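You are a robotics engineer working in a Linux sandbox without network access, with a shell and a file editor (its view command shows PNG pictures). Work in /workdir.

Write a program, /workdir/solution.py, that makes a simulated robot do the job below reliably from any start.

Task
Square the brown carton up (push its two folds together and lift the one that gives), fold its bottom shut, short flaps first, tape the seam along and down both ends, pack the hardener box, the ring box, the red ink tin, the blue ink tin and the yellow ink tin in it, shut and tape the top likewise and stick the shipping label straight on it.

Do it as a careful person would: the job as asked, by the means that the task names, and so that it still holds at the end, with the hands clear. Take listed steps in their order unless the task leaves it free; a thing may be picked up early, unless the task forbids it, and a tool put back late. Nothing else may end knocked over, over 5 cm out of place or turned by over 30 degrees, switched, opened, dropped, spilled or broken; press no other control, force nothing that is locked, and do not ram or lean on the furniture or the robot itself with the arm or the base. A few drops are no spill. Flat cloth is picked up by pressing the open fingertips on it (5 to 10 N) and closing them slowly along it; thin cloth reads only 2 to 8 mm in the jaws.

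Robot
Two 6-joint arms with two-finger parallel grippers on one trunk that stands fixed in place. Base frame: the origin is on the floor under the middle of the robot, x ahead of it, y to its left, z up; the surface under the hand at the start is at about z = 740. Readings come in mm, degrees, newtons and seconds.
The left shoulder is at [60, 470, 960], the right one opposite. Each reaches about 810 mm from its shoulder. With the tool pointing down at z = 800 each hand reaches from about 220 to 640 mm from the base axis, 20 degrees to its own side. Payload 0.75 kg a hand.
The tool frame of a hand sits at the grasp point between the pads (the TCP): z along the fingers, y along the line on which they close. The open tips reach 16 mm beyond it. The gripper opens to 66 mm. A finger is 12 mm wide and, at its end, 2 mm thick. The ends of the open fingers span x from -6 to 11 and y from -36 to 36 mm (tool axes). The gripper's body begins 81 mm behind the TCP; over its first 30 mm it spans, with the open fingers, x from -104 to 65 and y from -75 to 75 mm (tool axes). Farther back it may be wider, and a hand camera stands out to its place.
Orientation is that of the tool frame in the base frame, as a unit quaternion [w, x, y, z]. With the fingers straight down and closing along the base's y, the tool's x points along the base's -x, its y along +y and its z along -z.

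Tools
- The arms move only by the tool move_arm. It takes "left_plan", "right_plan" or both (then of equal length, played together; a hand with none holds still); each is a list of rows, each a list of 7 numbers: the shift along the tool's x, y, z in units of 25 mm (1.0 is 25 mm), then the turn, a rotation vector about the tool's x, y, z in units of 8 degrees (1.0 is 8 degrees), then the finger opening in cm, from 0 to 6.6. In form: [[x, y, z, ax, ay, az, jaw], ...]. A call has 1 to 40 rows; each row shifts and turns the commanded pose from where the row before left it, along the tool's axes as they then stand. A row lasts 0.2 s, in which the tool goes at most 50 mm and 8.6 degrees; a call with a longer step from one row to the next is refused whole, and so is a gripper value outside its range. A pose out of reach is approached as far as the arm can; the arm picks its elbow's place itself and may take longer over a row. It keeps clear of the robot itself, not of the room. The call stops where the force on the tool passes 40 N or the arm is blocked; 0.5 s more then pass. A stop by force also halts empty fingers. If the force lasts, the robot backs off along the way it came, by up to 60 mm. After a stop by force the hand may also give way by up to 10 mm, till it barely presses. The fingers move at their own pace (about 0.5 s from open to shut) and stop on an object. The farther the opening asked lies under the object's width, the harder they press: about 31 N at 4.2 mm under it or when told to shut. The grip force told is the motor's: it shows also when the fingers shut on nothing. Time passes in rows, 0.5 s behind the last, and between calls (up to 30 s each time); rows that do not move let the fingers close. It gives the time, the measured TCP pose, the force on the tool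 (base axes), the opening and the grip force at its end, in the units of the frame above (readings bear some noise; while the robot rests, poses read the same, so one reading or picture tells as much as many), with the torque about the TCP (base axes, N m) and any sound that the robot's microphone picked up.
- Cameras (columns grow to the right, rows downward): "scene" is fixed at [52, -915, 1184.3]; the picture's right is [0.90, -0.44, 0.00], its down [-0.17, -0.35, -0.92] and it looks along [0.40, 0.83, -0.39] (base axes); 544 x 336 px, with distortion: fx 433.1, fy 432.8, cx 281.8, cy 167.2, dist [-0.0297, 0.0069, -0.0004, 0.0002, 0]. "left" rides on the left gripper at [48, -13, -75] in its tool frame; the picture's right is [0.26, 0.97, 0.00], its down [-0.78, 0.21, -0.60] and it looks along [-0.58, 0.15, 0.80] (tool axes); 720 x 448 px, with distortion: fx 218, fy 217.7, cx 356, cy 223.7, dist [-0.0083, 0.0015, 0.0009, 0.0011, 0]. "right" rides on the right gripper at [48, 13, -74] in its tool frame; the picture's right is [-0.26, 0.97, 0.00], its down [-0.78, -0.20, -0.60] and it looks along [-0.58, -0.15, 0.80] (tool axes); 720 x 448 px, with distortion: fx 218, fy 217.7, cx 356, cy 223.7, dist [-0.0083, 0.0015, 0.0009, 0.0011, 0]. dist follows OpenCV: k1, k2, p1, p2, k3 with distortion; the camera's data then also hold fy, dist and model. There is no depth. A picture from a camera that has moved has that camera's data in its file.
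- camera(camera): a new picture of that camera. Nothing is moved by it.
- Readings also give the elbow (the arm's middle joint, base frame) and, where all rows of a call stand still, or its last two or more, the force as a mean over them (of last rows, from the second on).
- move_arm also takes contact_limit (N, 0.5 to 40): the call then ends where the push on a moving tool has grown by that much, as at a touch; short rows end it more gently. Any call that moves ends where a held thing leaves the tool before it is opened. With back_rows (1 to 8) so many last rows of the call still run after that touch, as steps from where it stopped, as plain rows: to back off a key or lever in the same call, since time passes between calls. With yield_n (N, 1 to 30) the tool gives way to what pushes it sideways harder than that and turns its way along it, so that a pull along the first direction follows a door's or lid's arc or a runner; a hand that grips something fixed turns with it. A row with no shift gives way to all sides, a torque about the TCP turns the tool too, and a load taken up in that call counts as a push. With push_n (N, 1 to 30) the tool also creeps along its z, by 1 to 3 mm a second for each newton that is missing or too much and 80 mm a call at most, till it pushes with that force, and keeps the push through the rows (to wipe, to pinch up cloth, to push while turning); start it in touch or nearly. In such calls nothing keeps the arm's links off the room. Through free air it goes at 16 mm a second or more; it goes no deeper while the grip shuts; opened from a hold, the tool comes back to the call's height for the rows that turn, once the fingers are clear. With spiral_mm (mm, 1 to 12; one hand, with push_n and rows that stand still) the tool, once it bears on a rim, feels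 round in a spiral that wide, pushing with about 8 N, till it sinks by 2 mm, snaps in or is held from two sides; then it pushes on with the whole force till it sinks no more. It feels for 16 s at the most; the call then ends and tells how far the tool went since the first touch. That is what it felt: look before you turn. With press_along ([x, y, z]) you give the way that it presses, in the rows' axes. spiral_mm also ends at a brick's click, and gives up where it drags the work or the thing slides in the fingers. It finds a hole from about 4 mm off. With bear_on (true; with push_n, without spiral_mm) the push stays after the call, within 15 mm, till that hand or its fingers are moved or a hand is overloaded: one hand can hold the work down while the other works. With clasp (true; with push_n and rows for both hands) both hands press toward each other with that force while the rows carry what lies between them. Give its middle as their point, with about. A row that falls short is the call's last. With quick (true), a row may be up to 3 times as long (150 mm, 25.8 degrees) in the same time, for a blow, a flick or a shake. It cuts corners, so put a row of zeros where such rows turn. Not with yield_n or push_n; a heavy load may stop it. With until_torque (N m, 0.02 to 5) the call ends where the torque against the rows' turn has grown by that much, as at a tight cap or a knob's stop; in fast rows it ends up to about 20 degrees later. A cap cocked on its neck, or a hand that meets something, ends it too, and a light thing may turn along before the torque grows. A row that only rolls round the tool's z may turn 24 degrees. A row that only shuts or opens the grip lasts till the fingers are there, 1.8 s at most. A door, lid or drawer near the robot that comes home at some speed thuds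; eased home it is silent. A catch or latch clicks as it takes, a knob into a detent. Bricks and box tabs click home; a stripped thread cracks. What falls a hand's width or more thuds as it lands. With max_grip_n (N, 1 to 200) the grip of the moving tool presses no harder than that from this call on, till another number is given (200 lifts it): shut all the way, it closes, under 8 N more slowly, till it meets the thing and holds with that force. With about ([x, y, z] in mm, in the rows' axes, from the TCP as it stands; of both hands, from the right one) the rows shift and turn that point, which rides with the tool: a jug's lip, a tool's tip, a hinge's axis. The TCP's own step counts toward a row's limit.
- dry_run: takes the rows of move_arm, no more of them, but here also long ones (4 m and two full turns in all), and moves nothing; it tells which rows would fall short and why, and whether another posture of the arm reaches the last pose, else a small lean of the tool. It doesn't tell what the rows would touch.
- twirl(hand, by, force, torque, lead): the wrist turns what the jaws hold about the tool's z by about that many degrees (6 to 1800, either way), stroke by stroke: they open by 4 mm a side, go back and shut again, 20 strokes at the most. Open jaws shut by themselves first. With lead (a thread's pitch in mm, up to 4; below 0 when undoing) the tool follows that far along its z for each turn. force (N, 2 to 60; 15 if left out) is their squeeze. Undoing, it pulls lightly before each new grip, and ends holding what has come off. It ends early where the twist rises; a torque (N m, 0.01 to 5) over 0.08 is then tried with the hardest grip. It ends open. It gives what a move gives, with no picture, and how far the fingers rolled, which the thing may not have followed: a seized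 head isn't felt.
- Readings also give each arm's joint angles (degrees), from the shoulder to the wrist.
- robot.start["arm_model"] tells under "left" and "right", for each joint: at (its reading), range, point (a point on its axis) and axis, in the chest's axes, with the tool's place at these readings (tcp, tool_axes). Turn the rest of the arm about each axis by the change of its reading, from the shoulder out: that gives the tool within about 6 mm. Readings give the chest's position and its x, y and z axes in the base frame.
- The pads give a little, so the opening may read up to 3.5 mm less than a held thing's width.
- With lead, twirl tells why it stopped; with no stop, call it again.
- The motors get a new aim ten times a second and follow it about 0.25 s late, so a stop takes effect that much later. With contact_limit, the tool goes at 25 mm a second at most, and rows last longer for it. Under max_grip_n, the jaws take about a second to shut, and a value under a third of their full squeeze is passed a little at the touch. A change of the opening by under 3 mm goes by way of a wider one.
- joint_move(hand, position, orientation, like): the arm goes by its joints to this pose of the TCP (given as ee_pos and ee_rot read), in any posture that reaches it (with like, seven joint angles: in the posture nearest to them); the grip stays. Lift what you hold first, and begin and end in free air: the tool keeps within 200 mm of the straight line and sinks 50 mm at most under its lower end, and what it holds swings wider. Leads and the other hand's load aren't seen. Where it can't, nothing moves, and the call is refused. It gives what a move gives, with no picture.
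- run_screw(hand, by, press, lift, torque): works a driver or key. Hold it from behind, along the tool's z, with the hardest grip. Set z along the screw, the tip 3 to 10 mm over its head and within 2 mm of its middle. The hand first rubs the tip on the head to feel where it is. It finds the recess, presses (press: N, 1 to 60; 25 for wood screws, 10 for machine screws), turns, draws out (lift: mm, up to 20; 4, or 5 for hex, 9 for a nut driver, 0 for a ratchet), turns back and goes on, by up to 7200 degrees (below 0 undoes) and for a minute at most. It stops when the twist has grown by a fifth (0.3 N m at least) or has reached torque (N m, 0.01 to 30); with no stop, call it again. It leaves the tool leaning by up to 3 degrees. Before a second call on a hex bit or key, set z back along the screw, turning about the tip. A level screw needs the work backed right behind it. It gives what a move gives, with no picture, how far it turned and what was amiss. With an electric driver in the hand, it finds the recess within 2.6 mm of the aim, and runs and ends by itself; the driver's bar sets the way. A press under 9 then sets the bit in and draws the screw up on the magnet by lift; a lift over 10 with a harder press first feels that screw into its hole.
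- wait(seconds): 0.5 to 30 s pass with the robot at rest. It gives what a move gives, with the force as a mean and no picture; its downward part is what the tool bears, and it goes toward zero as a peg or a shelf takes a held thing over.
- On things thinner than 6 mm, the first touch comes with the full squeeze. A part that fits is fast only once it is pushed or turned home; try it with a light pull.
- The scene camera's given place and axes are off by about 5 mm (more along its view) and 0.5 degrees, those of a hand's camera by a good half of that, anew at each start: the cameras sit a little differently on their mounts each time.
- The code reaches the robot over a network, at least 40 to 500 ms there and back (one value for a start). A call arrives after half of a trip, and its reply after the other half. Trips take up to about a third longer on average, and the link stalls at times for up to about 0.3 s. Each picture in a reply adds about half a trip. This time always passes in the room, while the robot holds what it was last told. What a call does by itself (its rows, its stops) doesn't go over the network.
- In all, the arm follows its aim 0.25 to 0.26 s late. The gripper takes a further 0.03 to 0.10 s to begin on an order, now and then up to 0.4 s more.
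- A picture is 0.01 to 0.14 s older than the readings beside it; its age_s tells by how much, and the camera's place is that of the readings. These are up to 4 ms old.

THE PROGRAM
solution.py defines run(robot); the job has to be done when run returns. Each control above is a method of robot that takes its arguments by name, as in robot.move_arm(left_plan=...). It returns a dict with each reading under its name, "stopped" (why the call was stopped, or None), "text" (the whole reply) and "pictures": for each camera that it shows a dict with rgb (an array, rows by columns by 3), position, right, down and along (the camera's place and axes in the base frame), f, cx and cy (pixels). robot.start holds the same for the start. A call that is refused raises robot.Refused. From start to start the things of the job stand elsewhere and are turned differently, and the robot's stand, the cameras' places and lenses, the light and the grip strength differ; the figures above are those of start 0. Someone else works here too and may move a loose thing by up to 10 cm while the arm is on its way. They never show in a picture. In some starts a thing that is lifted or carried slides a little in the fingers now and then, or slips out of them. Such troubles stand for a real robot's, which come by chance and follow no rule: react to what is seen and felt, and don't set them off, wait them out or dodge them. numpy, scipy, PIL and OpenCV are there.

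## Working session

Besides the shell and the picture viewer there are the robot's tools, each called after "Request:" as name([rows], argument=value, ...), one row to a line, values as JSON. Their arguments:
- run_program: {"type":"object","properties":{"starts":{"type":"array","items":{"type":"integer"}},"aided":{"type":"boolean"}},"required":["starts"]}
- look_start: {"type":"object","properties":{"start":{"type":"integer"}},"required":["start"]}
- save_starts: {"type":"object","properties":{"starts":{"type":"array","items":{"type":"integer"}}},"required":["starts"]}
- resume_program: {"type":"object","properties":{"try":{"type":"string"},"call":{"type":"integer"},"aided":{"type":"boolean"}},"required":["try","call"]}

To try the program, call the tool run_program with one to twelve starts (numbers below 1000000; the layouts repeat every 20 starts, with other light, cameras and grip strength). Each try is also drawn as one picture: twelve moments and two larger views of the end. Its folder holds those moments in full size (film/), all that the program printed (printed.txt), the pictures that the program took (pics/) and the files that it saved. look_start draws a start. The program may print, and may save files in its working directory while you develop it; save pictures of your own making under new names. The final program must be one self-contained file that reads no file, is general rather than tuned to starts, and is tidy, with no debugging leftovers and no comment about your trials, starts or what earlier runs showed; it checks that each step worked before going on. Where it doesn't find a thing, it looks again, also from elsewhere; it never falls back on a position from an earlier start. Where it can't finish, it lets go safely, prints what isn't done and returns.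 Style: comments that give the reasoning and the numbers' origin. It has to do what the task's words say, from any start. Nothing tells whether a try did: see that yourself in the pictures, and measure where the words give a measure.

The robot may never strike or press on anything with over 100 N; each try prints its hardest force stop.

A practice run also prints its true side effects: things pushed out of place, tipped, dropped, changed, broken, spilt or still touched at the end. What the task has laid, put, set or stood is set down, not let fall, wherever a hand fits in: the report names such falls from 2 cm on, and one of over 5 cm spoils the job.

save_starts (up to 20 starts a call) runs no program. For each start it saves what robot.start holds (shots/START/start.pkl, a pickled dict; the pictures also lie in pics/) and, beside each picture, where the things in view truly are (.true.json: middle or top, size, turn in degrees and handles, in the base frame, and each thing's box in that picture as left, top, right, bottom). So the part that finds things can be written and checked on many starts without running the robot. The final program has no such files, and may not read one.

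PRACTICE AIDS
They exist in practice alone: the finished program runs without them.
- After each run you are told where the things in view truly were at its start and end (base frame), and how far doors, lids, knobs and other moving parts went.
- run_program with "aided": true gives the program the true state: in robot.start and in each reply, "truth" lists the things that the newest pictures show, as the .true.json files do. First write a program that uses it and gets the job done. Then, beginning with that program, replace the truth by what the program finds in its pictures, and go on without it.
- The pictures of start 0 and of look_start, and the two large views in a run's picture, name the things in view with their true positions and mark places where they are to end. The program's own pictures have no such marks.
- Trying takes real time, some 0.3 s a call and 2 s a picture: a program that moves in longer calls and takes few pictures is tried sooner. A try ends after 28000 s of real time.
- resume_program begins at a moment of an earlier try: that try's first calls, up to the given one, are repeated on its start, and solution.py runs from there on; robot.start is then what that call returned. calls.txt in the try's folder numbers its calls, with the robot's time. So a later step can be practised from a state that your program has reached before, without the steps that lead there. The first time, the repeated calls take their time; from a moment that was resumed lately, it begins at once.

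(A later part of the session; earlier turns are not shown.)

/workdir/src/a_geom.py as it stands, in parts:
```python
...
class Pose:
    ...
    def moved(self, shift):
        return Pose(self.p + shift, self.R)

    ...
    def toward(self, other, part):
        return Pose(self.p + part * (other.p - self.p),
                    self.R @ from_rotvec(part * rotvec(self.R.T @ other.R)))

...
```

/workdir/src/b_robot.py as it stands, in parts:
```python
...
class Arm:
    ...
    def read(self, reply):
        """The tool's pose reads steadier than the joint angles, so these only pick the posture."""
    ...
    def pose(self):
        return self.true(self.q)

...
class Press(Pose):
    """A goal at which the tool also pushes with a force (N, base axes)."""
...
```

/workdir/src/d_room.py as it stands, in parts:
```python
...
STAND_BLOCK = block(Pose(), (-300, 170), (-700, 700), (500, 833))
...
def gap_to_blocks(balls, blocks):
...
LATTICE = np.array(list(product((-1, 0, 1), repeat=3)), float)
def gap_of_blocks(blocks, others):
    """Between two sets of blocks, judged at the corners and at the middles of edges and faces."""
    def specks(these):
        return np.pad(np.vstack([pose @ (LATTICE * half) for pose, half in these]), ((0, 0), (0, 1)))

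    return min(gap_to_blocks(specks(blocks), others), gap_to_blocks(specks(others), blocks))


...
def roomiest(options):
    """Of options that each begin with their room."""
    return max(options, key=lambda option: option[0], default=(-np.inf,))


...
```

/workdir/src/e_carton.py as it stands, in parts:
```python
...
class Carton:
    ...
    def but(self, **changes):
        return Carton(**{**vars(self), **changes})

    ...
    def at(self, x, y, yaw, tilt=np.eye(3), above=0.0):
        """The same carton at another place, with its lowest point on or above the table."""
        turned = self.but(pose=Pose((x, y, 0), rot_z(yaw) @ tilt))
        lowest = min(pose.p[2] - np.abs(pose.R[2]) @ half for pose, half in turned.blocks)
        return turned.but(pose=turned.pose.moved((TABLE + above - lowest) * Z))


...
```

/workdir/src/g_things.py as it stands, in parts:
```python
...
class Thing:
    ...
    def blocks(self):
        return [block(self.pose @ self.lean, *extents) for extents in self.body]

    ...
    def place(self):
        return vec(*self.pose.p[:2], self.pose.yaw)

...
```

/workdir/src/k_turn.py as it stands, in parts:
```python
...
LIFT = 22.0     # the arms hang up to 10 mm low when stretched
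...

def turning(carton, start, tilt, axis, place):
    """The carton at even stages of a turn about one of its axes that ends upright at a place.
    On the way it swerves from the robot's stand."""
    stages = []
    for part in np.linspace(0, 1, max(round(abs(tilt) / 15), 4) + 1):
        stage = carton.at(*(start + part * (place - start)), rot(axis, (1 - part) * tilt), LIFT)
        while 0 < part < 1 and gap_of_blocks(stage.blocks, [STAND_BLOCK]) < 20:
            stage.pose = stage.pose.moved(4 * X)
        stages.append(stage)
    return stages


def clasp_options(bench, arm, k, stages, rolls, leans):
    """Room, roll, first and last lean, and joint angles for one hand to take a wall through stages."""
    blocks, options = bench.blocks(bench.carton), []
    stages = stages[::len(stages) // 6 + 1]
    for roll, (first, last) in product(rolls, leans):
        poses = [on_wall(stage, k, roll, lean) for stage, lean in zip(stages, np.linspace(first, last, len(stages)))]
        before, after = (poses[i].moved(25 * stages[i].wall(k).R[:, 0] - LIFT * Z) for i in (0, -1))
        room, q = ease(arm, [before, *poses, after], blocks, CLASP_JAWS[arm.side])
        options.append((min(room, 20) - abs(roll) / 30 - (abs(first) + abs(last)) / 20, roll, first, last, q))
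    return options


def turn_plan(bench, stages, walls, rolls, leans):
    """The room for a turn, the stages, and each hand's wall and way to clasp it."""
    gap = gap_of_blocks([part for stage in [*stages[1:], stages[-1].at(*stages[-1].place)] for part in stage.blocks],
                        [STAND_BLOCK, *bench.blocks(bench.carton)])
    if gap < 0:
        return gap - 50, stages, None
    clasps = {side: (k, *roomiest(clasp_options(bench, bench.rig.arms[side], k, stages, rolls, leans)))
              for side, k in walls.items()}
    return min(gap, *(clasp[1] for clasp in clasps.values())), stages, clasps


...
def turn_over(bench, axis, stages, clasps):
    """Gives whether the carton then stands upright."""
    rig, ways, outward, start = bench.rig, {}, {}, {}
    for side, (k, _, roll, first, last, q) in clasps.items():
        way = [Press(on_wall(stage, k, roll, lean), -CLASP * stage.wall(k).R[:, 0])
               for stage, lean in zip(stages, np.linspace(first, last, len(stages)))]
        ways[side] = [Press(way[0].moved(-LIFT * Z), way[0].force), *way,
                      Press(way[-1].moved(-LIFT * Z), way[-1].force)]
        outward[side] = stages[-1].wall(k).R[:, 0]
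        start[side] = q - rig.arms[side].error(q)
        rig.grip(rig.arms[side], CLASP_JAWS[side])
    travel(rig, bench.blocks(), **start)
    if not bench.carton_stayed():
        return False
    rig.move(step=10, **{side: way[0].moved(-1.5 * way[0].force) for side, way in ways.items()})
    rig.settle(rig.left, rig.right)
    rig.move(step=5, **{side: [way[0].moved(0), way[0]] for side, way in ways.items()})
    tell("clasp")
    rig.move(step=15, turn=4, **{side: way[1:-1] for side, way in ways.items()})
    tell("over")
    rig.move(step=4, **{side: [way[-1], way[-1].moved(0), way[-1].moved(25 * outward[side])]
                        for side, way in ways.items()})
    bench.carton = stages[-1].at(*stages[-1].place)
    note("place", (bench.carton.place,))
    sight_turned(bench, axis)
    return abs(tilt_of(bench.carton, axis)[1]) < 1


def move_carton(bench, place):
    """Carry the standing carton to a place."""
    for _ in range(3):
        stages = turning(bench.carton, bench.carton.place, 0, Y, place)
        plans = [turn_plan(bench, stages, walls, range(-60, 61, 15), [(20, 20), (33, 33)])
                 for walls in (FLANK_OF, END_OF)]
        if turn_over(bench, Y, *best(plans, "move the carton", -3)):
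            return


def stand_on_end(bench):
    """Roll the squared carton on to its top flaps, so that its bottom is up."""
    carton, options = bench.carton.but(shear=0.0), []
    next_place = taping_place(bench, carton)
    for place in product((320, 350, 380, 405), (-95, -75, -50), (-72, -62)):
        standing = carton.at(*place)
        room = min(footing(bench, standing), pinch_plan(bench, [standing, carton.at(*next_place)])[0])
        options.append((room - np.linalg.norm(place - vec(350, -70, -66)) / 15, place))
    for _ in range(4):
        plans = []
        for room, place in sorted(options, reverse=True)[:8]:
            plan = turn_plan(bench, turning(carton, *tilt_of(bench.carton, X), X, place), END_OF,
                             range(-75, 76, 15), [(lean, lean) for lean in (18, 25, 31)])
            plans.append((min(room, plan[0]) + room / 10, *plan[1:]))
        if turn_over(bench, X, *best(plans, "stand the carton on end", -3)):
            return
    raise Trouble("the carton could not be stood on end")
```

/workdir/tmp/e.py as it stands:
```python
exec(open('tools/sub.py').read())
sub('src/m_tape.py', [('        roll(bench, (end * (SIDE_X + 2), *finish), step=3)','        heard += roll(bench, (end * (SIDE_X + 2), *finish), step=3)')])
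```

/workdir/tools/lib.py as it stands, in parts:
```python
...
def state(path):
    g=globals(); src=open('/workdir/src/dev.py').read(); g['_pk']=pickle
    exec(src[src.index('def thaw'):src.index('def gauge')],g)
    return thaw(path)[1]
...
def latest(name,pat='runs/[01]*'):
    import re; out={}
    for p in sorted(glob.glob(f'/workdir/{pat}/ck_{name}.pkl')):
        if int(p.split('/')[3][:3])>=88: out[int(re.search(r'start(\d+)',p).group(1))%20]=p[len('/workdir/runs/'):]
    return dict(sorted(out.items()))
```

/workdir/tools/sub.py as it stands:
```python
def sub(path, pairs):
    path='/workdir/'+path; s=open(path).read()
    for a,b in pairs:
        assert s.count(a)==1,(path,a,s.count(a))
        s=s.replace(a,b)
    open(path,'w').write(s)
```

```bash
cd /workdir && sed -n 85,110p src/n_pack.py; sed -n 205,225p src/d_room.py; cat > tmp/q4.py <<'E'
exec(open('tools/lib.py').read())
class Got(Exception): pass
def turn_over(bench, axis, stages, clasps): raise Got(stages, clasps)
def fine(stages):
    return [a.but(pose=a.pose.toward(b.pose,t)) for a,b in zip(stages,stages[1:]) for t in (0,1/3,2/3)]+[stages[-1]]
def dense_gap(blocks,others):
    Lt=np.array(list(product(np.linspace(-1,1,7),repeat=3)))
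    sp=lambda these: np.pad(np.vstack([pose @ (Lt * half) for pose, half in these]), ((0, 0), (0, 1)))
    return min(gap_to_blocks(sp(blocks), others), gap_to_blocks(sp(others), blocks))
_best=best
def best(options,what,least):
    global last; last=max(o[0] for o in options); return _best(options,what,least)
import time
name,fn=sys.argv[1:3]
for L,p in list(latest(name).items())[int(sys.argv[3])::2]:
    b=state(p)['bench']; t=time.time()
    try: globals()[fn](b)
    except Got as g: stages,clasps=g.args
    else: print(L,'no turn'); continue
    t=time.time()-t
    F=fine(stages); bl=b.blocks(b.carton)
    print(L,p[:12],'from',stages[0].pose.p[:2].round(),'mid',stages[len(stages)//2].pose.p[:2].round(),'to',stages[-1].place.round(),'n',len(stages),'score %.0f'%last,'things %.0f'%min(dense_gap(s.blocks,bl) for s in F),'stand %.0f'%min(dense_gap(s.blocks,[STAND_BLOCK]) for s in F),{k:(round(v[1]),*v[2:4]) for k,v in clasps.items()},'%.0fs'%t)
E
(python3 tmp/q4.py square stand_on_end 0 > tmp/a.txt &  python3 tmp/q4.py square stand_on_end 1 > tmp/b.txt; wait); sort -n tmp/a.txt tmp/b.txt
```

```text
        options.append((room - np.linalg.norm(place - vec(340, -10, -20)) / 40, place))
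    for room, place in sorted(options, reverse=True)[:6]:
        upright = carton.at(*place)
        places.append((min(room, long_flap_plan(bench, upright, FLARE)[0],
                           packing_room(bench, upright.but(upper=(0, 0, -25, -25)))), place))
    return places


def turn_upright(bench):
    """Turn the carton over on to its taped bottom."""
    if not bench.carton.lower[0]:
        bench.carton = Carton(bench.carton.pose @ Pose(R=rot_y(180)), lower=(90,) * 4)
    carton, places = bench.carton, packing_places(bench)
    for _ in range(4):
        plans, (start, tilt) = [], tilt_of(bench.carton, Y)
        for (room, place), tilt in product(places, (180, -180) if abs(tilt) > 170 else [tilt]):
            plan = turn_plan(bench, turning(carton, start, tilt, Y, place), FLANK_OF,
                             range(-60, 61, 15), [(-33, 33), (-20, 33), (-33, 20), (-10, 25), (20, 33)])
            plans.append((min(room, plan[0]) + (room + plan[0]) / 10, *plan[1:]))
        if turn_over(bench, Y, *best(plans, "turn the carton upright", -5)):
            return
    raise Trouble("the carton could not be turned upright")


def flare(bench):
    for _ in range(3):
    """The heading from a point to an arm's shoulder."""
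    return atan2(*(SHOULDER[arm.side] - point)[1::-1])


def touching(point, R, contact=TIP * Z):
    """The tool pose of orientation R that brings the tool's point `contact` to a place."""
    return Pose(point - R @ contact, R)


def roomiest(options):
    """Of options that each begin with their room."""
    return max(options, key=lambda option: option[0], default=(-np.inf,))


def best(options, what, least=0.0):
    """What follows the room in the roomiest option."""
    choice = roomiest(options)
    note(what, choice)
    if choice[0] < least:
        raise Trouble(f"there is no room to {what}")
    return choice[1:]
0 098_start100 from [ 358. -145.] mid [ 354. -110.] to [350. -75. -72.] n 7 score 17 things 34 stand 23 {'left': (17, 30, 18), 'right': (15, -15, 31)} 6s
1 098_start101 from [384. -68.] mid [367. -71.] to [350. -75. -72.] n 7 score 18 things 65 stand 42 {'left': (17, 30, 18), 'right': (16, -15, 31)} 6s
2 098_start102 from [322. -85.] mid [321. -80.] to [320. -75. -72.] n 7 score 16 things 23 stand 19 {'left': (17, 30, 18), 'right': (14, -30, 31)} 6s
3 097_start83/ from [ 362. -150.] mid [ 356. -112.] to [350. -75. -72.] n 7 score 18 things 92 stand 24 {'left': (17, 30, 18), 'right': (16, -15, 31)} 6s
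4 097_start84/ from [ 316. -103.] mid [318. -89.] to [320. -75. -72.] n 7 score 16 things 43 stand 15 {'left': (17, 30, 18), 'right': (14, -30, 25)} 6s
5 097_start85/ from [ 387. -123.] mid [368. -99.] to [350. -75. -72.] n 7 score 18 things 50 stand 42 {'left': (17, 30, 18), 'right': (16, -15, 31)} 6s
6 097_start86/ from [ 381. -126.] mid [ 366. -100.] to [350. -75. -72.] n 7 score 18 things 21 stand 38 {'left': (17, 30, 18), 'right': (16, -15, 31)} 6s
7 097_start87/ from [ 328. -146.] mid [ 324. -111.] to [320. -75. -72.] n 7 score 12 things 10 stand 17 {'left': (17, 30, 18), 'right': (14, -30, 31)} 6s
8 098_start88/ from [ 384. -129.] mid [ 367. -102.] to [350. -75. -72.] n 7 score 18 things 47 stand 41 {'left': (17, 30, 18), 'right': (16, -15, 31)} 6s
9 098_start89/ from [314. -88.] mid [317. -82.] to [320. -75. -72.] n 7 score 14 things 81 stand 12 {'left': (17, 30, 18), 'right': (13, -30, 31)} 6s
10 098_start90/ from [ 330. -172.] mid [ 325. -134.] to [320. -95. -72.] n 7 score 10 things 0 stand 20 {'left': (17, 30, 18), 'right': (10, -30, 31)} 6s
11 097_start91/ from [ 360. -145.] mid [ 355. -110.] to [350. -75. -72.] n 7 score 18 things 63 stand 21 {'left': (17, 30, 18), 'right': (16, -15, 31)} 6s
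12 097_start92/ from [415. -86.] mid [398. -68.] to [380. -50. -72.] n 7 score 15 things 48 stand 69 {'left': (17, 30, 18), 'right': (16, -15, 31)} 6s
13 097_start93/ from [ 317. -147.] mid [ 318. -111.] to [320. -75. -72.] n 7 score 10 things 19 stand 14 {'left': (17, 30, 18), 'right': (9, -30, 31)} 6s
14 098_start94/ from [402. -87.] mid [376. -81.] to [350. -75. -72.] n 7 score 18 things 30 stand 52 {'left': (17, 30, 18), 'right': (16, -15, 31)} 6s
15 090_start75/ from [316. -92.] mid [333. -71.] to [350. -50. -62.] n 7 score 4 things 2 stand 13 {'left': (17, 30, 18), 'right': (2, -15, 18)} 5s
16 098_start96/ from [ 334. -173.] mid [ 327. -134.] to [320. -95. -72.] n 7 score 12 things 4 stand 21 {'left': (17, 30, 18), 'right': (11, -30, 31)} 6s
17 098_start97/ from [ 380. -128.] mid [ 365. -102.] to [350. -75. -72.] n 7 score 18 things 16 stand 38 {'left': (17, 30, 18), 'right': (16, -15, 31)} 6s
18 098_start98/ from [ 312. -149.] mid [ 316. -112.] to [320. -75. -72.] n 7 score 15 things 32 stand 7 {'left': (17, 30, 18), 'right': (13, -30, 25)} 6s
19 098_start99/ from [317. -87.] mid [319. -81.] to [320. -75. -72.] n 7 score 15 things 28 stand 14 {'left': (17, 30, 18), 'right': (13, -30, 31)} 6s
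```

```bash
cd /workdir && cp -r src keep/src_098 && grep -n "LATTICE\|gap_of_blocks" src/*.py | cut -c1-150; (python3 tmp/q4.py taped turn_upright 0 > tmp/a.txt &  python3 tmp/q4.py taped turn_upright 1 > tmp/b.txt; wait); sort -n tmp/a.txt tmp/b.txt; sed -n 1,60p src/l_flaps.py; grep -n "def taping_place" -A22 src/m_tape.py
```

```text
src/d_room.py:56:LATTICE = np.array(list(product((-1, 0, 1), repeat=3)), float)
src/d_room.py:59:def gap_of_blocks(blocks, others):
src/d_room.py:62:        return np.pad(np.vstack([pose @ (LATTICE * half) for pose, half in these]), ((0, 0), (0, 1)))
src/i_items.py:60:        gap = gap_of_blocks([(pose.moved(shift), half) for pose, half in item.blocks], blocks)
src/j_square.py:33:    room = min(gap_of_blocks(swept, [STAND_BLOCK, *blocks]),
src/k_turn.py:32:        while 0 < part < 1 and gap_of_blocks(stage.blocks, [STAND_BLOCK]) < 20:
src/k_turn.py:52:    gap = gap_of_blocks([part for stage in [*stages[1:], stages[-1].at(*stages[-1].place)] for part in stage.blocks],
src/l_flaps.py:13:    return min(gap_of_blocks(carton.blocks, [STAND_BLOCK, *bench.blocks(bench.carton)]),
src/m_gun.py:100:            room = min(room, gap_of_blocks([swept], blocks), gun_grasp(bench, pose)[0] + 8)
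src/m_gun.py:260:        if gap_of_blocks(bench.gun.blocks, neighbour.blocks) < 5:
0 098_start100 from [371. -87.] mid [355. -41.] to [340.   5. -10.] n 13 score 9 things 21 stand 18 {'left': (10, -15, -33), 'right': (10, -30, -20)} 18s
1 098_start101 from [372. -73.] mid [366. -34.] to [360.   5. -20.] n 13 score 9 things 65 stand 17 {'left': (10, 0, -20), 'right': (16, -30, -20)} 19s
2 098_start102 from [356. -92.] mid [338. -51.] to [320. -10. -20.] n 13 score 9 things 22 stand 15 {'left': (14, 0, -33), 'right': (11, -15, -10)} 22s
3 097_start83/ from [371. -80.] mid [365. -37.] to [360.   5. -20.] n 13 score 9 things 64 stand 47 {'left': (7, 0, -33), 'right': (16, 30, -10)} 20s
4 097_start84/ from [352. -91.] mid [344. -51.] to [320. -10. -20.] n 13 score 9 things 36 stand 14 {'left': (10, 0, -33), 'right': (11, -15, -20)} 22s
5 097_start85/ from [368. -75.] mid [354. -35.] to [340.   5. -10.] n 13 score 10 things 26 stand 36 {'left': (13, 0, -33), 'right': (18, -15, -10)} 20s
6 097_start86/ from [362. -94.] mid [351. -45.] to [340.   5. -10.] n 13 score 10 things 12 stand 36 {'left': (11, 0, -33), 'right': (15, -45, -33)} 21s
7 097_start87/ from [358. -88.] mid [343. -49.] to [320. -10. -10.] n 13 score 8 things 11 stand 17 {'left': (10, 0, -20), 'right': (15, -30, -20)} 19s
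8 098_start88/ from [369. -75.] mid [364. -35.] to [360.   5. -20.] n 13 score 9 things 30 stand 17 {'left': (10, 0, -20), 'right': (16, -30, -20)} 19s
9 098_start89/ from [361. -90.] mid [350. -43.] to [340.   5. -10.] n 13 score 9 things 55 stand 36 {'left': (10, 0, -33), 'right': (18, -15, -10)} 18s
10 090_start70/ from [356. -92.] mid [338. -73.] to [320. -55. -20.] n 13 score 0 things 7 stand 15 {'left': (3, -60, -33), 'right': (12, -45, -33)} 19s
11 097_start91/ from [374. -76.] mid [367. -36.] to [360.   5. -20.] n 13 score 9 things 31 stand 17 {'left': (11, -15, -20), 'right': (16, -30, -20)} 18s
12 097_start92/ from [400. -88.] mid [400. -34.] to [400.  20. -20.] n 13 score 3 things 30 stand 86 {'left': (2, -15, -33), 'right': (17, 30, -10)} 15s
13 097_start93/ from [356. -87.] mid [342. -41.] to [320.   5. -10.] n 13 score 9 things 8 stand 15 {'left': (15, -15, -20), 'right': (9, -15, -20)} 18s
14 098_start94/ from [373. -90.] mid [366. -42.] to [360.   5. -20.] n 13 score 9 things 39 stand 48 {'left': (8, 0, -33), 'right': (15, -15, -10)} 18s
15 090_start75/ from [357. -89.] mid [346. -57.] to [320. -25. -20.] n 13 score 8 things 7 stand 15 {'left': (10, 0, -33), 'right': (11, -30, -20)} 19s
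16 098_start96/ from [355. -87.] mid [338. -71.] to [320. -55. -20.] n 13 score -4 things 10 stand 15 {'left': (-4, -60, -20), 'right': (12, -45, -33)} 20s
17 098_start97/ from [370. -78.] mid [355. -37.] to [340.   5. -10.] n 13 score 9 things 13 stand 18 {'left': (10, -15, -33), 'right': (16, -30, -20)} 19s
18 098_start98/ from [356. -87.] mid [342. -56.] to [320. -25. -10.] n 13 score 6 things 19 stand 16 {'left': (5, 0, -33), 'right': (11, -15, -20)} 20s
19 098_start99/ from [357. -90.] mid [339. -42.] to [320.   5. -10.] n 13 score 10 things 13 stand 21 {'left': (15, 0, -33), 'right': (14, -45, -33)} 20s


# ----------------------------------------------------------------------------------------------
# Folding the flaps of the end that is up
# ----------------------------------------------------------------------------------------------

PINCH_DEPTH = 32.0


def footing(bench, carton):
    """How far a standing carton is from all else; a corner may jut 50 mm over the table's edge."""
    feet = [carton.pose @ vec(x * HALF_LENGTH, y * HALF_WIDTH, 0) for x in (-1, 1) for y in (-1, 1)]
    return min(gap_of_blocks(carton.blocks, [STAND_BLOCK, *bench.blocks(bench.carton)]),
               min(map(bench.inset, feet)) + 50)


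def astride(carton, k, lean, x, z):
    """The jaws across an end wall, their middle x outside its crease and their tips z above it.
    The hand leans along the wall, which lifts its camera over the long flaps."""
    azimuth = 90 * np.sign(lean)
    return carton.wall(k) @ touching(vec(x, 0, SHORT_HINGE + z) - 8 * heading(azimuth),
                                     attitude(abs(lean), azimuth, azimuth))


def pinch_plan(bench, stages):
    """The room to pinch both end walls and take the carton through stages, and for each hand
    its lean and its joint angles at the start."""
    blocks, plan = bench.blocks(bench.carton), {}
    for side, k in END_OF.items():
        options = []
        for lean in (14, 22, 30, -14, -22, -30):
            poses = [astride(stages[0], k, lean, 62, 55), astride(stages[0], k, lean, -20, 20),
                     *(astride(stage, k, lean, -20, -PINCH_DEPTH) for stage in stages),
                     astride(stages[-1], k, lean, -20, 35)]
            room, q = ease(bench.rig.arms[side], poses, blocks)
            options.append((min(room, 22) - abs(lean) / 8, lean, q))
        plan[side] = roomiest(options)
    return min(choice[0] for choice in plan.values()), {side: choice[1:] for side, choice in plan.items()}


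def fold_short_flaps(bench, place):
    """A flap keeps only about 55 % of a bend. So each is folded in with the inner finger and then
    pinched against its wall, to 165 degrees, after which it rests shut. While they have hold of
    the walls, the hands slide the carton to a place. Gives whether both pinches were felt."""
    rig, carton = bench.rig, bench.carton.but(shear=bench.carton.shear / 2)
    stages = [carton.but(shear=0.0).at(*(carton.place + part * (place - carton.place)))
              for part in np.linspace(0, 1, 4)]
    plan, = best([pinch_plan(bench, stages)], "fold the short flaps", -6)

    def go(spots, push=0.0, **options):
        rig.move(**{side: [Press(astride(stage, END_OF[side], lean, x, z), -push * Z) for stage, x, z in spots]
                    for side, (lean, _) in plan.items()}, **options)

    rig.left.jaw = rig.right.jaw = OPEN
    travel(rig, bench.blocks(), **{side: q - rig.arms[side].error(q) for side, (_, q) in plan.items()})
    if not bench.carton_stayed():
        return False
    go([(carton, 55, 55)])
    rig.settle(rig.left, rig.right)
    arc = [(carton, 35 - 55 * sin(a - 4), 55 * cos(a - 4)) for a in range(0, 91, 15)]
44:def taping_place(bench, carton):
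45-    """Once its bottom is shut, the carton is also to be labelled there."""
46-    options = []
47-    for place in product(range(325, 410, 15), range(-120, -55, 15), (-22, -28, -34, -40)):
48-        carton = carton.at(*place)
49-        room = min(footing(bench, carton), pinch_plan(bench, [carton])[0] + 5,
50-                   *(taping_room(bench, carton, grip)[0] for grip in GUN_SWUNG[::2]))
51-        options.append((room - np.linalg.norm(place - vec(365, -85, -26)) / 15, vec(*place)))
52-    if carton.lower[0]:
53-        options = [(min(room, label_plan(bench, carton.but(upper=[90] * 4).at(*place))[0]) + room / 20, place)
54-                   for room, place in options if room > -5]
55-    return best(options, "tape the carton", -5)[0]
56-
57-
58-def hold_down(rig, pose, heights):
59-    """The left hand comes down on pose(height), harder and harder."""
60-    rig.work(left=[Press(pose(height), -push * Z) for height, push in heights])
61-
62-
63-def roll(bench, *spots, step=6):
64-    """Take the roller through spots: x, z, elevation and push, in the carton's frame. Gives what
65-    was heard on the way."""
66-    rig, carton = bench.rig, bench.carton.but(pose=bench.carton.pose.moved(-bench.gun_shift))
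```

```bash
cd /workdir && cat > tmp/e1.py <<'E'
exec(open('tools/sub.py').read())
sub('src/d_room.py',[('''LATTICE = np.array(list(product((-1, 0, 1), repeat=3)), float)
''','''ALONG_EDGES = np.array([speck for speck in product(np.linspace(-1, 1, 7), repeat=3) if sum(np.abs(speck) == 1) > 1])
'''),('''judged at the corners and at the middles of edges and faces."""''','''judged at seven points on each edge."""'''),('(LATTICE * half)','(ALONG_EDGES * half)')])
sub('src/k_turn.py',[('''def turning(carton, start, tilt, axis, place):
    """The carton at even stages of a turn about one of its axes that ends upright at a place.
    On the way it swerves from the robot's stand."""
    stages = []
''','''def swept(stages):
    return [part for stage in stages for part in stage.blocks]


def turning(bench, carton, start, tilt, axis, place):
    """The carton at even stages of a turn about one of its axes that ends upright at a place.
    On the way it swerves from the robot's stand. Where an edge would swing down close by another
    thing, and might come to rest on it, the turn is made higher up."""
    stages, options = [], []
'''),('''        stages.append(stage)
    return stages
''','''        stages.append(stage)
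    for higher in (0, 20, 40):
        raised = [stage.but(pose=stage.pose.moved(higher * Z)) for stage in stages]
        gap = gap_of_blocks(swept(raised[1:-1]), bench.blocks(bench.carton))
        options.append((min(gap, 35) - higher / 5, [stages[0], *raised, stages[-1]]))
    return roomiest(options)[1]
'''),('''    stages = stages[::len(stages) // 6 + 1]
''','''    stages = [stages[round(i)] for i in np.linspace(0, len(stages) - 1, 6)]
'''),('''    gap = gap_of_blocks([part for stage in [*stages[1:], stages[-1].at(*stages[-1].place)] for part in stage.blocks],
''','''    gap = gap_of_blocks(swept([*stages[2:], stages[-1].at(*stages[-1].place)]),
'''),('turning(bench.carton, bench.carton.place, 0, Y, place)','turning(bench, bench.carton, bench.carton.place, 0, Y, place)'),
('turning(carton, *tilt_of','turning(bench, carton, *tilt_of')])
sub('src/n_pack.py',[('turning(carton, start','turning(bench, carton, start')])
E
python3 tmp/e1.py; sed -i "s/'n',len(stages)/'up',round(stages[1].pose.p[2]-stages[0].pose.p[2])/" tmp/q4.py; sed -i "s/'things %.0f'%min(dense_gap(s.blocks,bl) for s in F)/'things %.0f (end %.0f)'%(min(dense_gap(s.blocks,bl) for s in F[3:-4]),dense_gap(F[-1].blocks,bl))/" tmp/q4.py
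(python3 tmp/q4.py square stand_on_end 0 > tmp/a.txt &  python3 tmp/q4.py square stand_on_end 1 > tmp/b.txt; wait); sort -n tmp/a.txt tmp/b.txt | cut -d' ' -f1,3-
(python3 tmp/q4.py taped turn_upright 0 > tmp/a.txt &  python3 tmp/q4.py taped turn_upright 1 > tmp/b.txt; wait); sort -n tmp/a.txt tmp/b.txt | cut -d' ' -f1,3-
```

```text
0 from [ 358. -145.] mid [ 354. -110.] to [350. -75. -72.] up 0 score 17 things 34 (end 75) stand 23 {'left': (17, 30, 18), 'right': (15, -15, 31)} 7s
1 from [384. -68.] mid [367. -71.] to [350. -75. -72.] up 0 score 18 things 65 (end 147) stand 42 {'left': (17, 30, 18), 'right': (16, -15, 31)} 7s
2 from [322. -85.] mid [321. -80.] to [320. -75. -72.] up 40 score 16 things 31 (end 92) stand 19 {'left': (17, 30, 18), 'right': (14, -30, 31)} 7s
3 from [ 362. -150.] mid [ 356. -112.] to [350. -75. -72.] up 0 score 18 things 92 (end 116) stand 24 {'left': (17, 30, 18), 'right': (16, -15, 31)} 7s
4 from [ 316. -103.] mid [318. -89.] to [320. -75. -72.] up 0 score 16 things 43 (end 99) stand 15 {'left': (17, 30, 18), 'right': (14, -30, 25)} 7s
5 from [ 387. -123.] mid [368. -99.] to [350. -75. -72.] up 0 score 18 things 50 (end 124) stand 42 {'left': (17, 30, 18), 'right': (16, -15, 31)} 7s
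6 from [ 381. -126.] mid [ 366. -100.] to [350. -75. -72.] up 0 score 18 things 21 (end 90) stand 38 {'left': (17, 30, 18), 'right': (16, -15, 31)} 7s
7 from [ 328. -146.] mid [ 339. -111.] to [350. -75. -72.] up 40 score 16 things 19 (end 43) stand 18 {'left': (17, 30, 18), 'right': (14, -15, 25)} 7s
8 from [ 384. -129.] mid [ 367. -102.] to [350. -75. -72.] up 0 score 18 things 47 (end 123) stand 41 {'left': (17, 30, 18), 'right': (16, -15, 31)} 7s
9 from [314. -88.] mid [317. -82.] to [320. -75. -72.] up 0 score 14 things 81 (end 109) stand 12 {'left': (17, 30, 18), 'right': (13, -30, 31)} 7s
10 from [ 330. -172.] mid [ 325. -111.] to [320. -50. -72.] up 40 score 15 things 14 (end 26) stand 25 {'left': (17, 30, 18), 'right': (13, -30, 31)} 7s
11 from [ 360. -145.] mid [ 355. -110.] to [350. -75. -72.] up 0 score 18 things 63 (end 107) stand 21 {'left': (17, 30, 18), 'right': (16, -15, 31)} 7s
12 from [415. -86.] mid [398. -68.] to [380. -50. -72.] up 0 score 15 things 48 (end 110) stand 69 {'left': (17, 30, 18), 'right': (16, -15, 31)} 7s
13 from [ 317. -147.] mid [ 318. -111.] to [320. -75. -72.] up 20 score 10 things 24 (end 71) stand 14 {'left': (17, 30, 18), 'right': (9, -30, 31)} 7s
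14 from [402. -87.] mid [376. -81.] to [350. -75. -72.] up 0 score 18 things 30 (end 123) stand 52 {'left': (17, 30, 18), 'right': (16, -15, 31)} 7s
15 from [316. -92.] mid [333. -84.] to [350. -75. -72.] up 40 score 11 things 9 (end 46) stand 13 {'left': (17, 30, 18), 'right': (9, -30, 25)} 7s
16 from [ 334. -173.] mid [ 327. -112.] to [320. -50. -72.] up 40 score 16 things 16 (end 30) stand 29 {'left': (17, 30, 18), 'right': (14, -30, 25)} 7s
17 from [ 380. -128.] mid [ 365. -102.] to [350. -75. -72.] up 40 score 18 things 16 (end 79) stand 48 {'left': (17, 30, 18), 'right': (16, -15, 31)} 7s
18 from [ 312. -149.] mid [ 316. -112.] to [320. -75. -72.] up 0 score 15 things 32 (end 68) stand 7 {'left': (17, 30, 18), 'right': (13, -30, 25)} 7s
19 from [317. -87.] mid [319. -81.] to [320. -75. -72.] up 0 score 15 things 28 (end 102) stand 14 {'left': (17, 30, 18), 'right': (13, -30, 31)} 7s
0 from [371. -87.] mid [355. -41.] to [340.   5. -10.] up 20 score 9 things 25 (end 34) stand 23 {'left': (10, -15, -33), 'right': (16, -15, -33)} 20s
1 from [372. -73.] mid [366. -34.] to [360.   5. -20.] up 0 score 9 things 65 (end 69) stand 17 {'left': (10, 0, -20), 'right': (16, -30, -20)} 21s
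2 from [356. -92.] mid [338. -51.] to [320. -10. -20.] up 0 score 9 things 22 (end 25) stand 15 {'left': (13, 0, -33), 'right': (11, -15, -10)} 21s
3 from [371. -80.] mid [365. -37.] to [360.   5. -20.] up 0 score 9 things 67 (end 64) stand 47 {'left': (8, -15, -33), 'right': (16, 30, -10)} 20s
4 from [352. -91.] mid [344. -51.] to [320. -10. -20.] up 0 score 10 things 33 (end 39) stand 14 {'left': (12, -15, -33), 'right': (15, -15, -33)} 22s
5 from [368. -75.] mid [354. -35.] to [340.   5. -10.] up 20 score 10 things 33 (end 66) stand 38 {'left': (14, 0, -33), 'right': (17, -15, -10)} 20s
6 from [362. -94.] mid [351. -45.] to [340.   5. -10.] up 40 score 10 things 26 (end 29) stand 24 {'left': (15, -45, -33), 'right': (17, -15, -33)} 21s
7 from [358. -88.] mid [343. -34.] to [320.  20. -20.] up 20 score 10 things 5 (end 18) stand 15 {'left': (14, -15, -20), 'right': (16, -15, -33)} 19s
8 from [369. -75.] mid [364. -35.] to [360.   5. -20.] up 20 score 9 things 32 (end 38) stand 24 {'left': (10, 0, -20), 'right': (17, -15, -33)} 21s
9 from [361. -90.] mid [350. -43.] to [340.   5. -10.] up 0 score 9 things 55 (end 72) stand 19 {'left': (10, 0, -33), 'right': (16, -15, -33)} 19s
10 from [356. -92.] mid [338. -66.] to [320. -40. -30.] up 0 score 0 things 3 (end 9) stand 11 {'left': (3, -60, -33), 'right': (0, -15, -20)} 21s
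11 from [374. -76.] mid [367. -36.] to [360.   5. -20.] up 20 score 9 things 34 (end 41) stand 21 {'left': (11, -15, -20), 'right': (17, -15, -33)} 21s
12 from [400. -88.] mid [400. -34.] to [400.  20. -20.] up 20 score 5 things 28 (end 30) stand 53 {'left': (4, -30, -33), 'right': (17, -30, -10)} 18s
13 from [356. -87.] mid [342. -41.] to [320.   5. -10.] up 40 score 10 things 16 (end 18) stand 20 {'left': (15, -15, -20), 'right': (17, -15, -33)} 21s
14 from [373. -90.] mid [366. -42.] to [360.   5. -20.] up 0 score 9 things 41 (end 39) stand 48 {'left': (8, -15, -33), 'right': (16, -30, -20)} 21s
15 from [357. -89.] mid [342. -35.] to [320.  20. -10.] up 40 score 10 things 12 (end 14) stand 21 {'left': (14, -30, -33), 'right': (17, -15, -33)} 22s
16 from [355. -87.] mid [338. -71.] to [320. -55. -20.] up 0 score -2 things 10 (end 11) stand 15 {'left': (-2, -15, -33), 'right': (6, -45, -33)} 21s
17 from [370. -78.] mid [355. -29.] to [340.  20. -10.] up 40 score 9 things 21 (end 24) stand 26 {'left': (10, -30, -33), 'right': (17, -15, -33)} 21s
18 from [356. -87.] mid [346. -49.] to [320. -10. -20.] up 40 score 9 things 25 (end 23) stand 15 {'left': (11, -30, -33), 'right': (16, -30, -33)} 22s
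19 from [357. -90.] mid [339. -42.] to [320.   5. -10.] up 20 score 10 things 17 (end 27) stand 22 {'left': (16, 0, -33), 'right': (14, 30, -10)} 22s
```

```bash
cd /workdir && cat > tmp/e2.py <<'E'
exec(open('tools/sub.py').read())
sub('src/k_turn.py',[('''        options.append((min(gap, 35) - higher / 5, [stages[0], *raised, stages[-1]]))
    return roomiest(options)[1]
''','''        options.append((min(gap, 35) - higher / 5, raised))
    return roomiest(options)[1]


def descent(stages):
    """The way from the last stage down to the table; the first one is as high above it."""
    return stages[-1].at(*stages[-1].place).pose.p - stages[-1].pose.p
'''),('''    stages = [stages[round(i)] for i in np.linspace(0, len(stages) - 1, 6)]
''','''    stages, down = stages[::len(stages) // 6 + 1], descent(stages)
'''),('''.R[:, 0] - LIFT * Z) for i''','''.R[:, 0] + down) for i'''),
('''    """The room for a turn, the stages, and each hand's wall and way to clasp it."""
    gap = gap_of_blocks(swept([*stages[2:], stages[-1].at(*stages[-1].place)]),
                        [STAND_BLOCK, *bench.blocks(bench.carton)])
''','''    """The room for a turn, the stages, and each hand's wall and way to clasp it."""
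    parts = swept([*stages[1:], stages[-1].at(*stages[-1].place)])
    gap = min(gap_of_blocks(parts, [STAND_BLOCK]), gap_of_blocks(parts, bench.blocks(bench.carton)) / 2)
'''),('''        ways[side] = [Press(way[0].moved(-LIFT * Z), way[0].force), *way,
                      Press(way[-1].moved(-LIFT * Z), way[-1].force)]
''','''        ways[side] = [Press(way[0].moved(descent(stages)), way[0].force), *way,
                      Press(way[-1].moved(descent(stages)), way[-1].force)]
''')])
E
python3 tmp/e2.py; sed -i "s/round(stages\[1\].pose.p\[2\]-stages\[0\].pose.p\[2\])/round(-descent(stages)[2])/; s/F\[3:-4\]/F[3:]/" tmp/q4.py
(python3 tmp/q4.py square stand_on_end 0 > tmp/a.txt &  python3 tmp/q4.py square stand_on_end 1 > tmp/b.txt; wait); sort -n tmp/a.txt tmp/b.txt | cut -d' ' -f1,3-
(python3 tmp/q4.py taped turn_upright 0 > tmp/a.txt &  python3 tmp/q4.py taped turn_upright 1 > tmp/b.txt; wait); sort -n tmp/a.txt tmp/b.txt | cut -d' ' -f1,3-
```

```text
0 from [ 358. -145.] mid [ 354. -110.] to [350. -75. -72.] up 22 score 17 things 34 (end 75) stand 23 {'left': (17, 30, 18), 'right': (15, -15, 31)} 6s
1 from [384. -68.] mid [367. -71.] to [350. -75. -72.] up 22 score 18 things 82 (end 147) stand 42 {'left': (17, 30, 18), 'right': (16, -15, 31)} 7s
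2 from [322. -85.] mid [336. -67.] to [350. -50. -72.] up 62 score 15 things 32 (end 56) stand 19 {'left': (17, 30, 18), 'right': (13, -30, 18)} 6s
3 from [ 362. -150.] mid [ 356. -112.] to [350. -75. -72.] up 22 score 18 things 92 (end 116) stand 24 {'left': (17, 30, 18), 'right': (16, -15, 31)} 6s
4 from [ 316. -103.] mid [318. -89.] to [320. -75. -72.] up 22 score 16 things 43 (end 99) stand 15 {'left': (17, 30, 18), 'right': (14, -30, 25)} 6s
5 from [ 387. -123.] mid [368. -99.] to [350. -75. -72.] up 22 score 18 things 62 (end 124) stand 42 {'left': (17, 30, 18), 'right': (16, -15, 31)} 6s
6 from [ 381. -126.] mid [ 366. -100.] to [350. -75. -72.] up 22 score 18 things 35 (end 90) stand 38 {'left': (17, 30, 18), 'right': (16, -15, 31)} 6s
7 from [ 328. -146.] mid [ 324. -111.] to [320. -75. -72.] up 62 score 12 things 20 (end 71) stand 17 {'left': (17, 30, 18), 'right': (14, -15, 25)} 6s
8 from [ 384. -129.] mid [ 367. -102.] to [350. -75. -72.] up 22 score 18 things 67 (end 123) stand 41 {'left': (17, 30, 18), 'right': (16, -15, 31)} 6s
9 from [314. -88.] mid [317. -82.] to [320. -75. -72.] up 22 score 14 things 81 (end 109) stand 12 {'left': (17, 30, 18), 'right': (13, -30, 31)} 7s
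10 from [ 330. -172.] mid [ 325. -111.] to [320. -50. -72.] up 62 score 14 things 14 (end 26) stand 25 {'left': (17, 30, 18), 'right': (12, -30, 18)} 7s
11 from [ 360. -145.] mid [ 355. -110.] to [350. -75. -72.] up 22 score 18 things 63 (end 107) stand 21 {'left': (17, 30, 18), 'right': (16, -15, 31)} 7s
12 from [415. -86.] mid [398. -68.] to [380. -50. -72.] up 22 score 15 things 64 (end 110) stand 69 {'left': (17, 30, 18), 'right': (16, -15, 31)} 6s
13 from [ 317. -147.] mid [ 318. -111.] to [320. -75. -72.] up 42 score 10 things 24 (end 71) stand 14 {'left': (17, 30, 18), 'right': (8, -30, 25)} 7s
14 from [402. -87.] mid [376. -81.] to [350. -75. -72.] up 22 score 18 things 44 (end 123) stand 52 {'left': (17, 30, 18), 'right': (16, -15, 31)} 7s
15 from [316. -92.] mid [333. -84.] to [350. -75. -72.] up 62 score 7 things 9 (end 46) stand 13 {'left': (17, 30, 18), 'right': (8, -30, 18)} 6s
16 from [ 334. -173.] mid [ 327. -112.] to [320. -50. -72.] up 62 score 15 things 16 (end 30) stand 29 {'left': (17, 30, 18), 'right': (13, -30, 18)} 7s
17 from [ 380. -128.] mid [ 365. -102.] to [350. -75. -72.] up 62 score 18 things 35 (end 79) stand 48 {'left': (17, 30, 18), 'right': (16, -15, 31)} 7s
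18 from [ 312. -149.] mid [ 316. -112.] to [320. -75. -72.] up 22 score 15 things 32 (end 68) stand 7 {'left': (17, 30, 18), 'right': (13, -30, 25)} 7s
19 from [317. -87.] mid [319. -81.] to [320. -75. -72.] up 22 score 15 things 28 (end 102) stand 14 {'left': (17, 30, 18), 'right': (13, -30, 31)} 7s
0 from [371. -87.] mid [355. -41.] to [340.   5. -10.] up 42 score 9 things 25 (end 34) stand 23 {'left': (10, -15, -33), 'right': (13, -15, -33)} 20s
1 from [372. -73.] mid [366. -34.] to [360.   5. -20.] up 22 score 9 things 65 (end 69) stand 17 {'left': (10, 0, -20), 'right': (16, -30, -20)} 22s
2 from [356. -92.] mid [338. -51.] to [320. -10. -20.] up 22 score 9 things 22 (end 25) stand 15 {'left': (14, 0, -33), 'right': (11, -15, -10)} 22s
3 from [371. -80.] mid [365. -37.] to [360.   5. -20.] up 22 score 9 things 64 (end 64) stand 47 {'left': (7, 0, -33), 'right': (16, 30, -10)} 21s
4 from [352. -91.] mid [344. -51.] to [320. -10. -20.] up 22 score 9 things 33 (end 39) stand 14 {'left': (10, 0, -33), 'right': (11, -15, -20)} 22s
5 from [368. -75.] mid [354. -35.] to [340.   5. -10.] up 42 score 10 things 33 (end 66) stand 38 {'left': (14, 0, -33), 'right': (18, -15, -10)} 20s
6 from [362. -94.] mid [351. -45.] to [340.   5. -10.] up 62 score 10 things 26 (end 29) stand 24 {'left': (15, -45, -33), 'right': (16, -15, -33)} 21s
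7 from [358. -88.] mid [343. -34.] to [320.  20. -20.] up 42 score 9 things 5 (end 18) stand 15 {'left': (14, -15, -20), 'right': (15, -15, -33)} 20s
8 from [369. -75.] mid [364. -35.] to [360.   5. -20.] up 42 score 9 things 32 (end 38) stand 24 {'left': (10, 0, -20), 'right': (16, -30, -20)} 21s
9 from [361. -90.] mid [350. -43.] to [340.   5. -10.] up 22 score 9 things 58 (end 72) stand 36 {'left': (10, 0, -33), 'right': (18, -15, -10)} 19s
10 from [356. -92.] mid [338. -73.] to [320. -55. -20.] up 22 score 0 things 7 (end 8) stand 15 {'left': (3, -60, -33), 'right': (12, -45, -33)} 21s
11 from [374. -76.] mid [367. -36.] to [360.   5. -20.] up 42 score 9 things 34 (end 41) stand 21 {'left': (11, -15, -20), 'right': (16, -30, -20)} 21s
12 from [400. -88.] mid [400. -34.] to [400.  20. -20.] up 42 score 5 things 28 (end 30) stand 53 {'left': (4, -30, -33), 'right': (17, -30, -10)} 17s
13 from [356. -87.] mid [342. -41.] to [320.   5. -10.] up 62 score 9 things 16 (end 18) stand 20 {'left': (15, -15, -20), 'right': (13, -15, -33)} 20s
14 from [373. -90.] mid [366. -42.] to [360.   5. -20.] up 22 score 9 things 39 (end 39) stand 48 {'left': (8, 0, -33), 'right': (15, -15, -10)} 20s
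15 from [357. -89.] mid [342. -35.] to [320.  20. -10.] up 62 score 8 things 12 (end 14) stand 21 {'left': (15, -15, -33), 'right': (16, -15, -33)} 21s
16 from [355. -87.] mid [338. -71.] to [320. -55. -20.] up 22 score -4 things 10 (end 11) stand 15 {'left': (-4, -60, -20), 'right': (12, -45, -33)} 22s
17 from [370. -78.] mid [355. -29.] to [340.  20. -10.] up 62 score 9 things 21 (end 25) stand 26 {'left': (11, -30, -33), 'right': (17, -15, -33)} 21s
18 from [356. -87.] mid [346. -49.] to [320. -10. -20.] up 62 score 9 things 23 (end 23) stand 15 {'left': (11, -30, -33), 'right': (16, -15, -33)} 23s
19 from [357. -90.] mid [343. -42.] to [320.   5. -10.] up 62 score 10 things 23 (end 27) stand 21 {'left': (12, -15, -33), 'right': (16, -15, -33)} 22s
```

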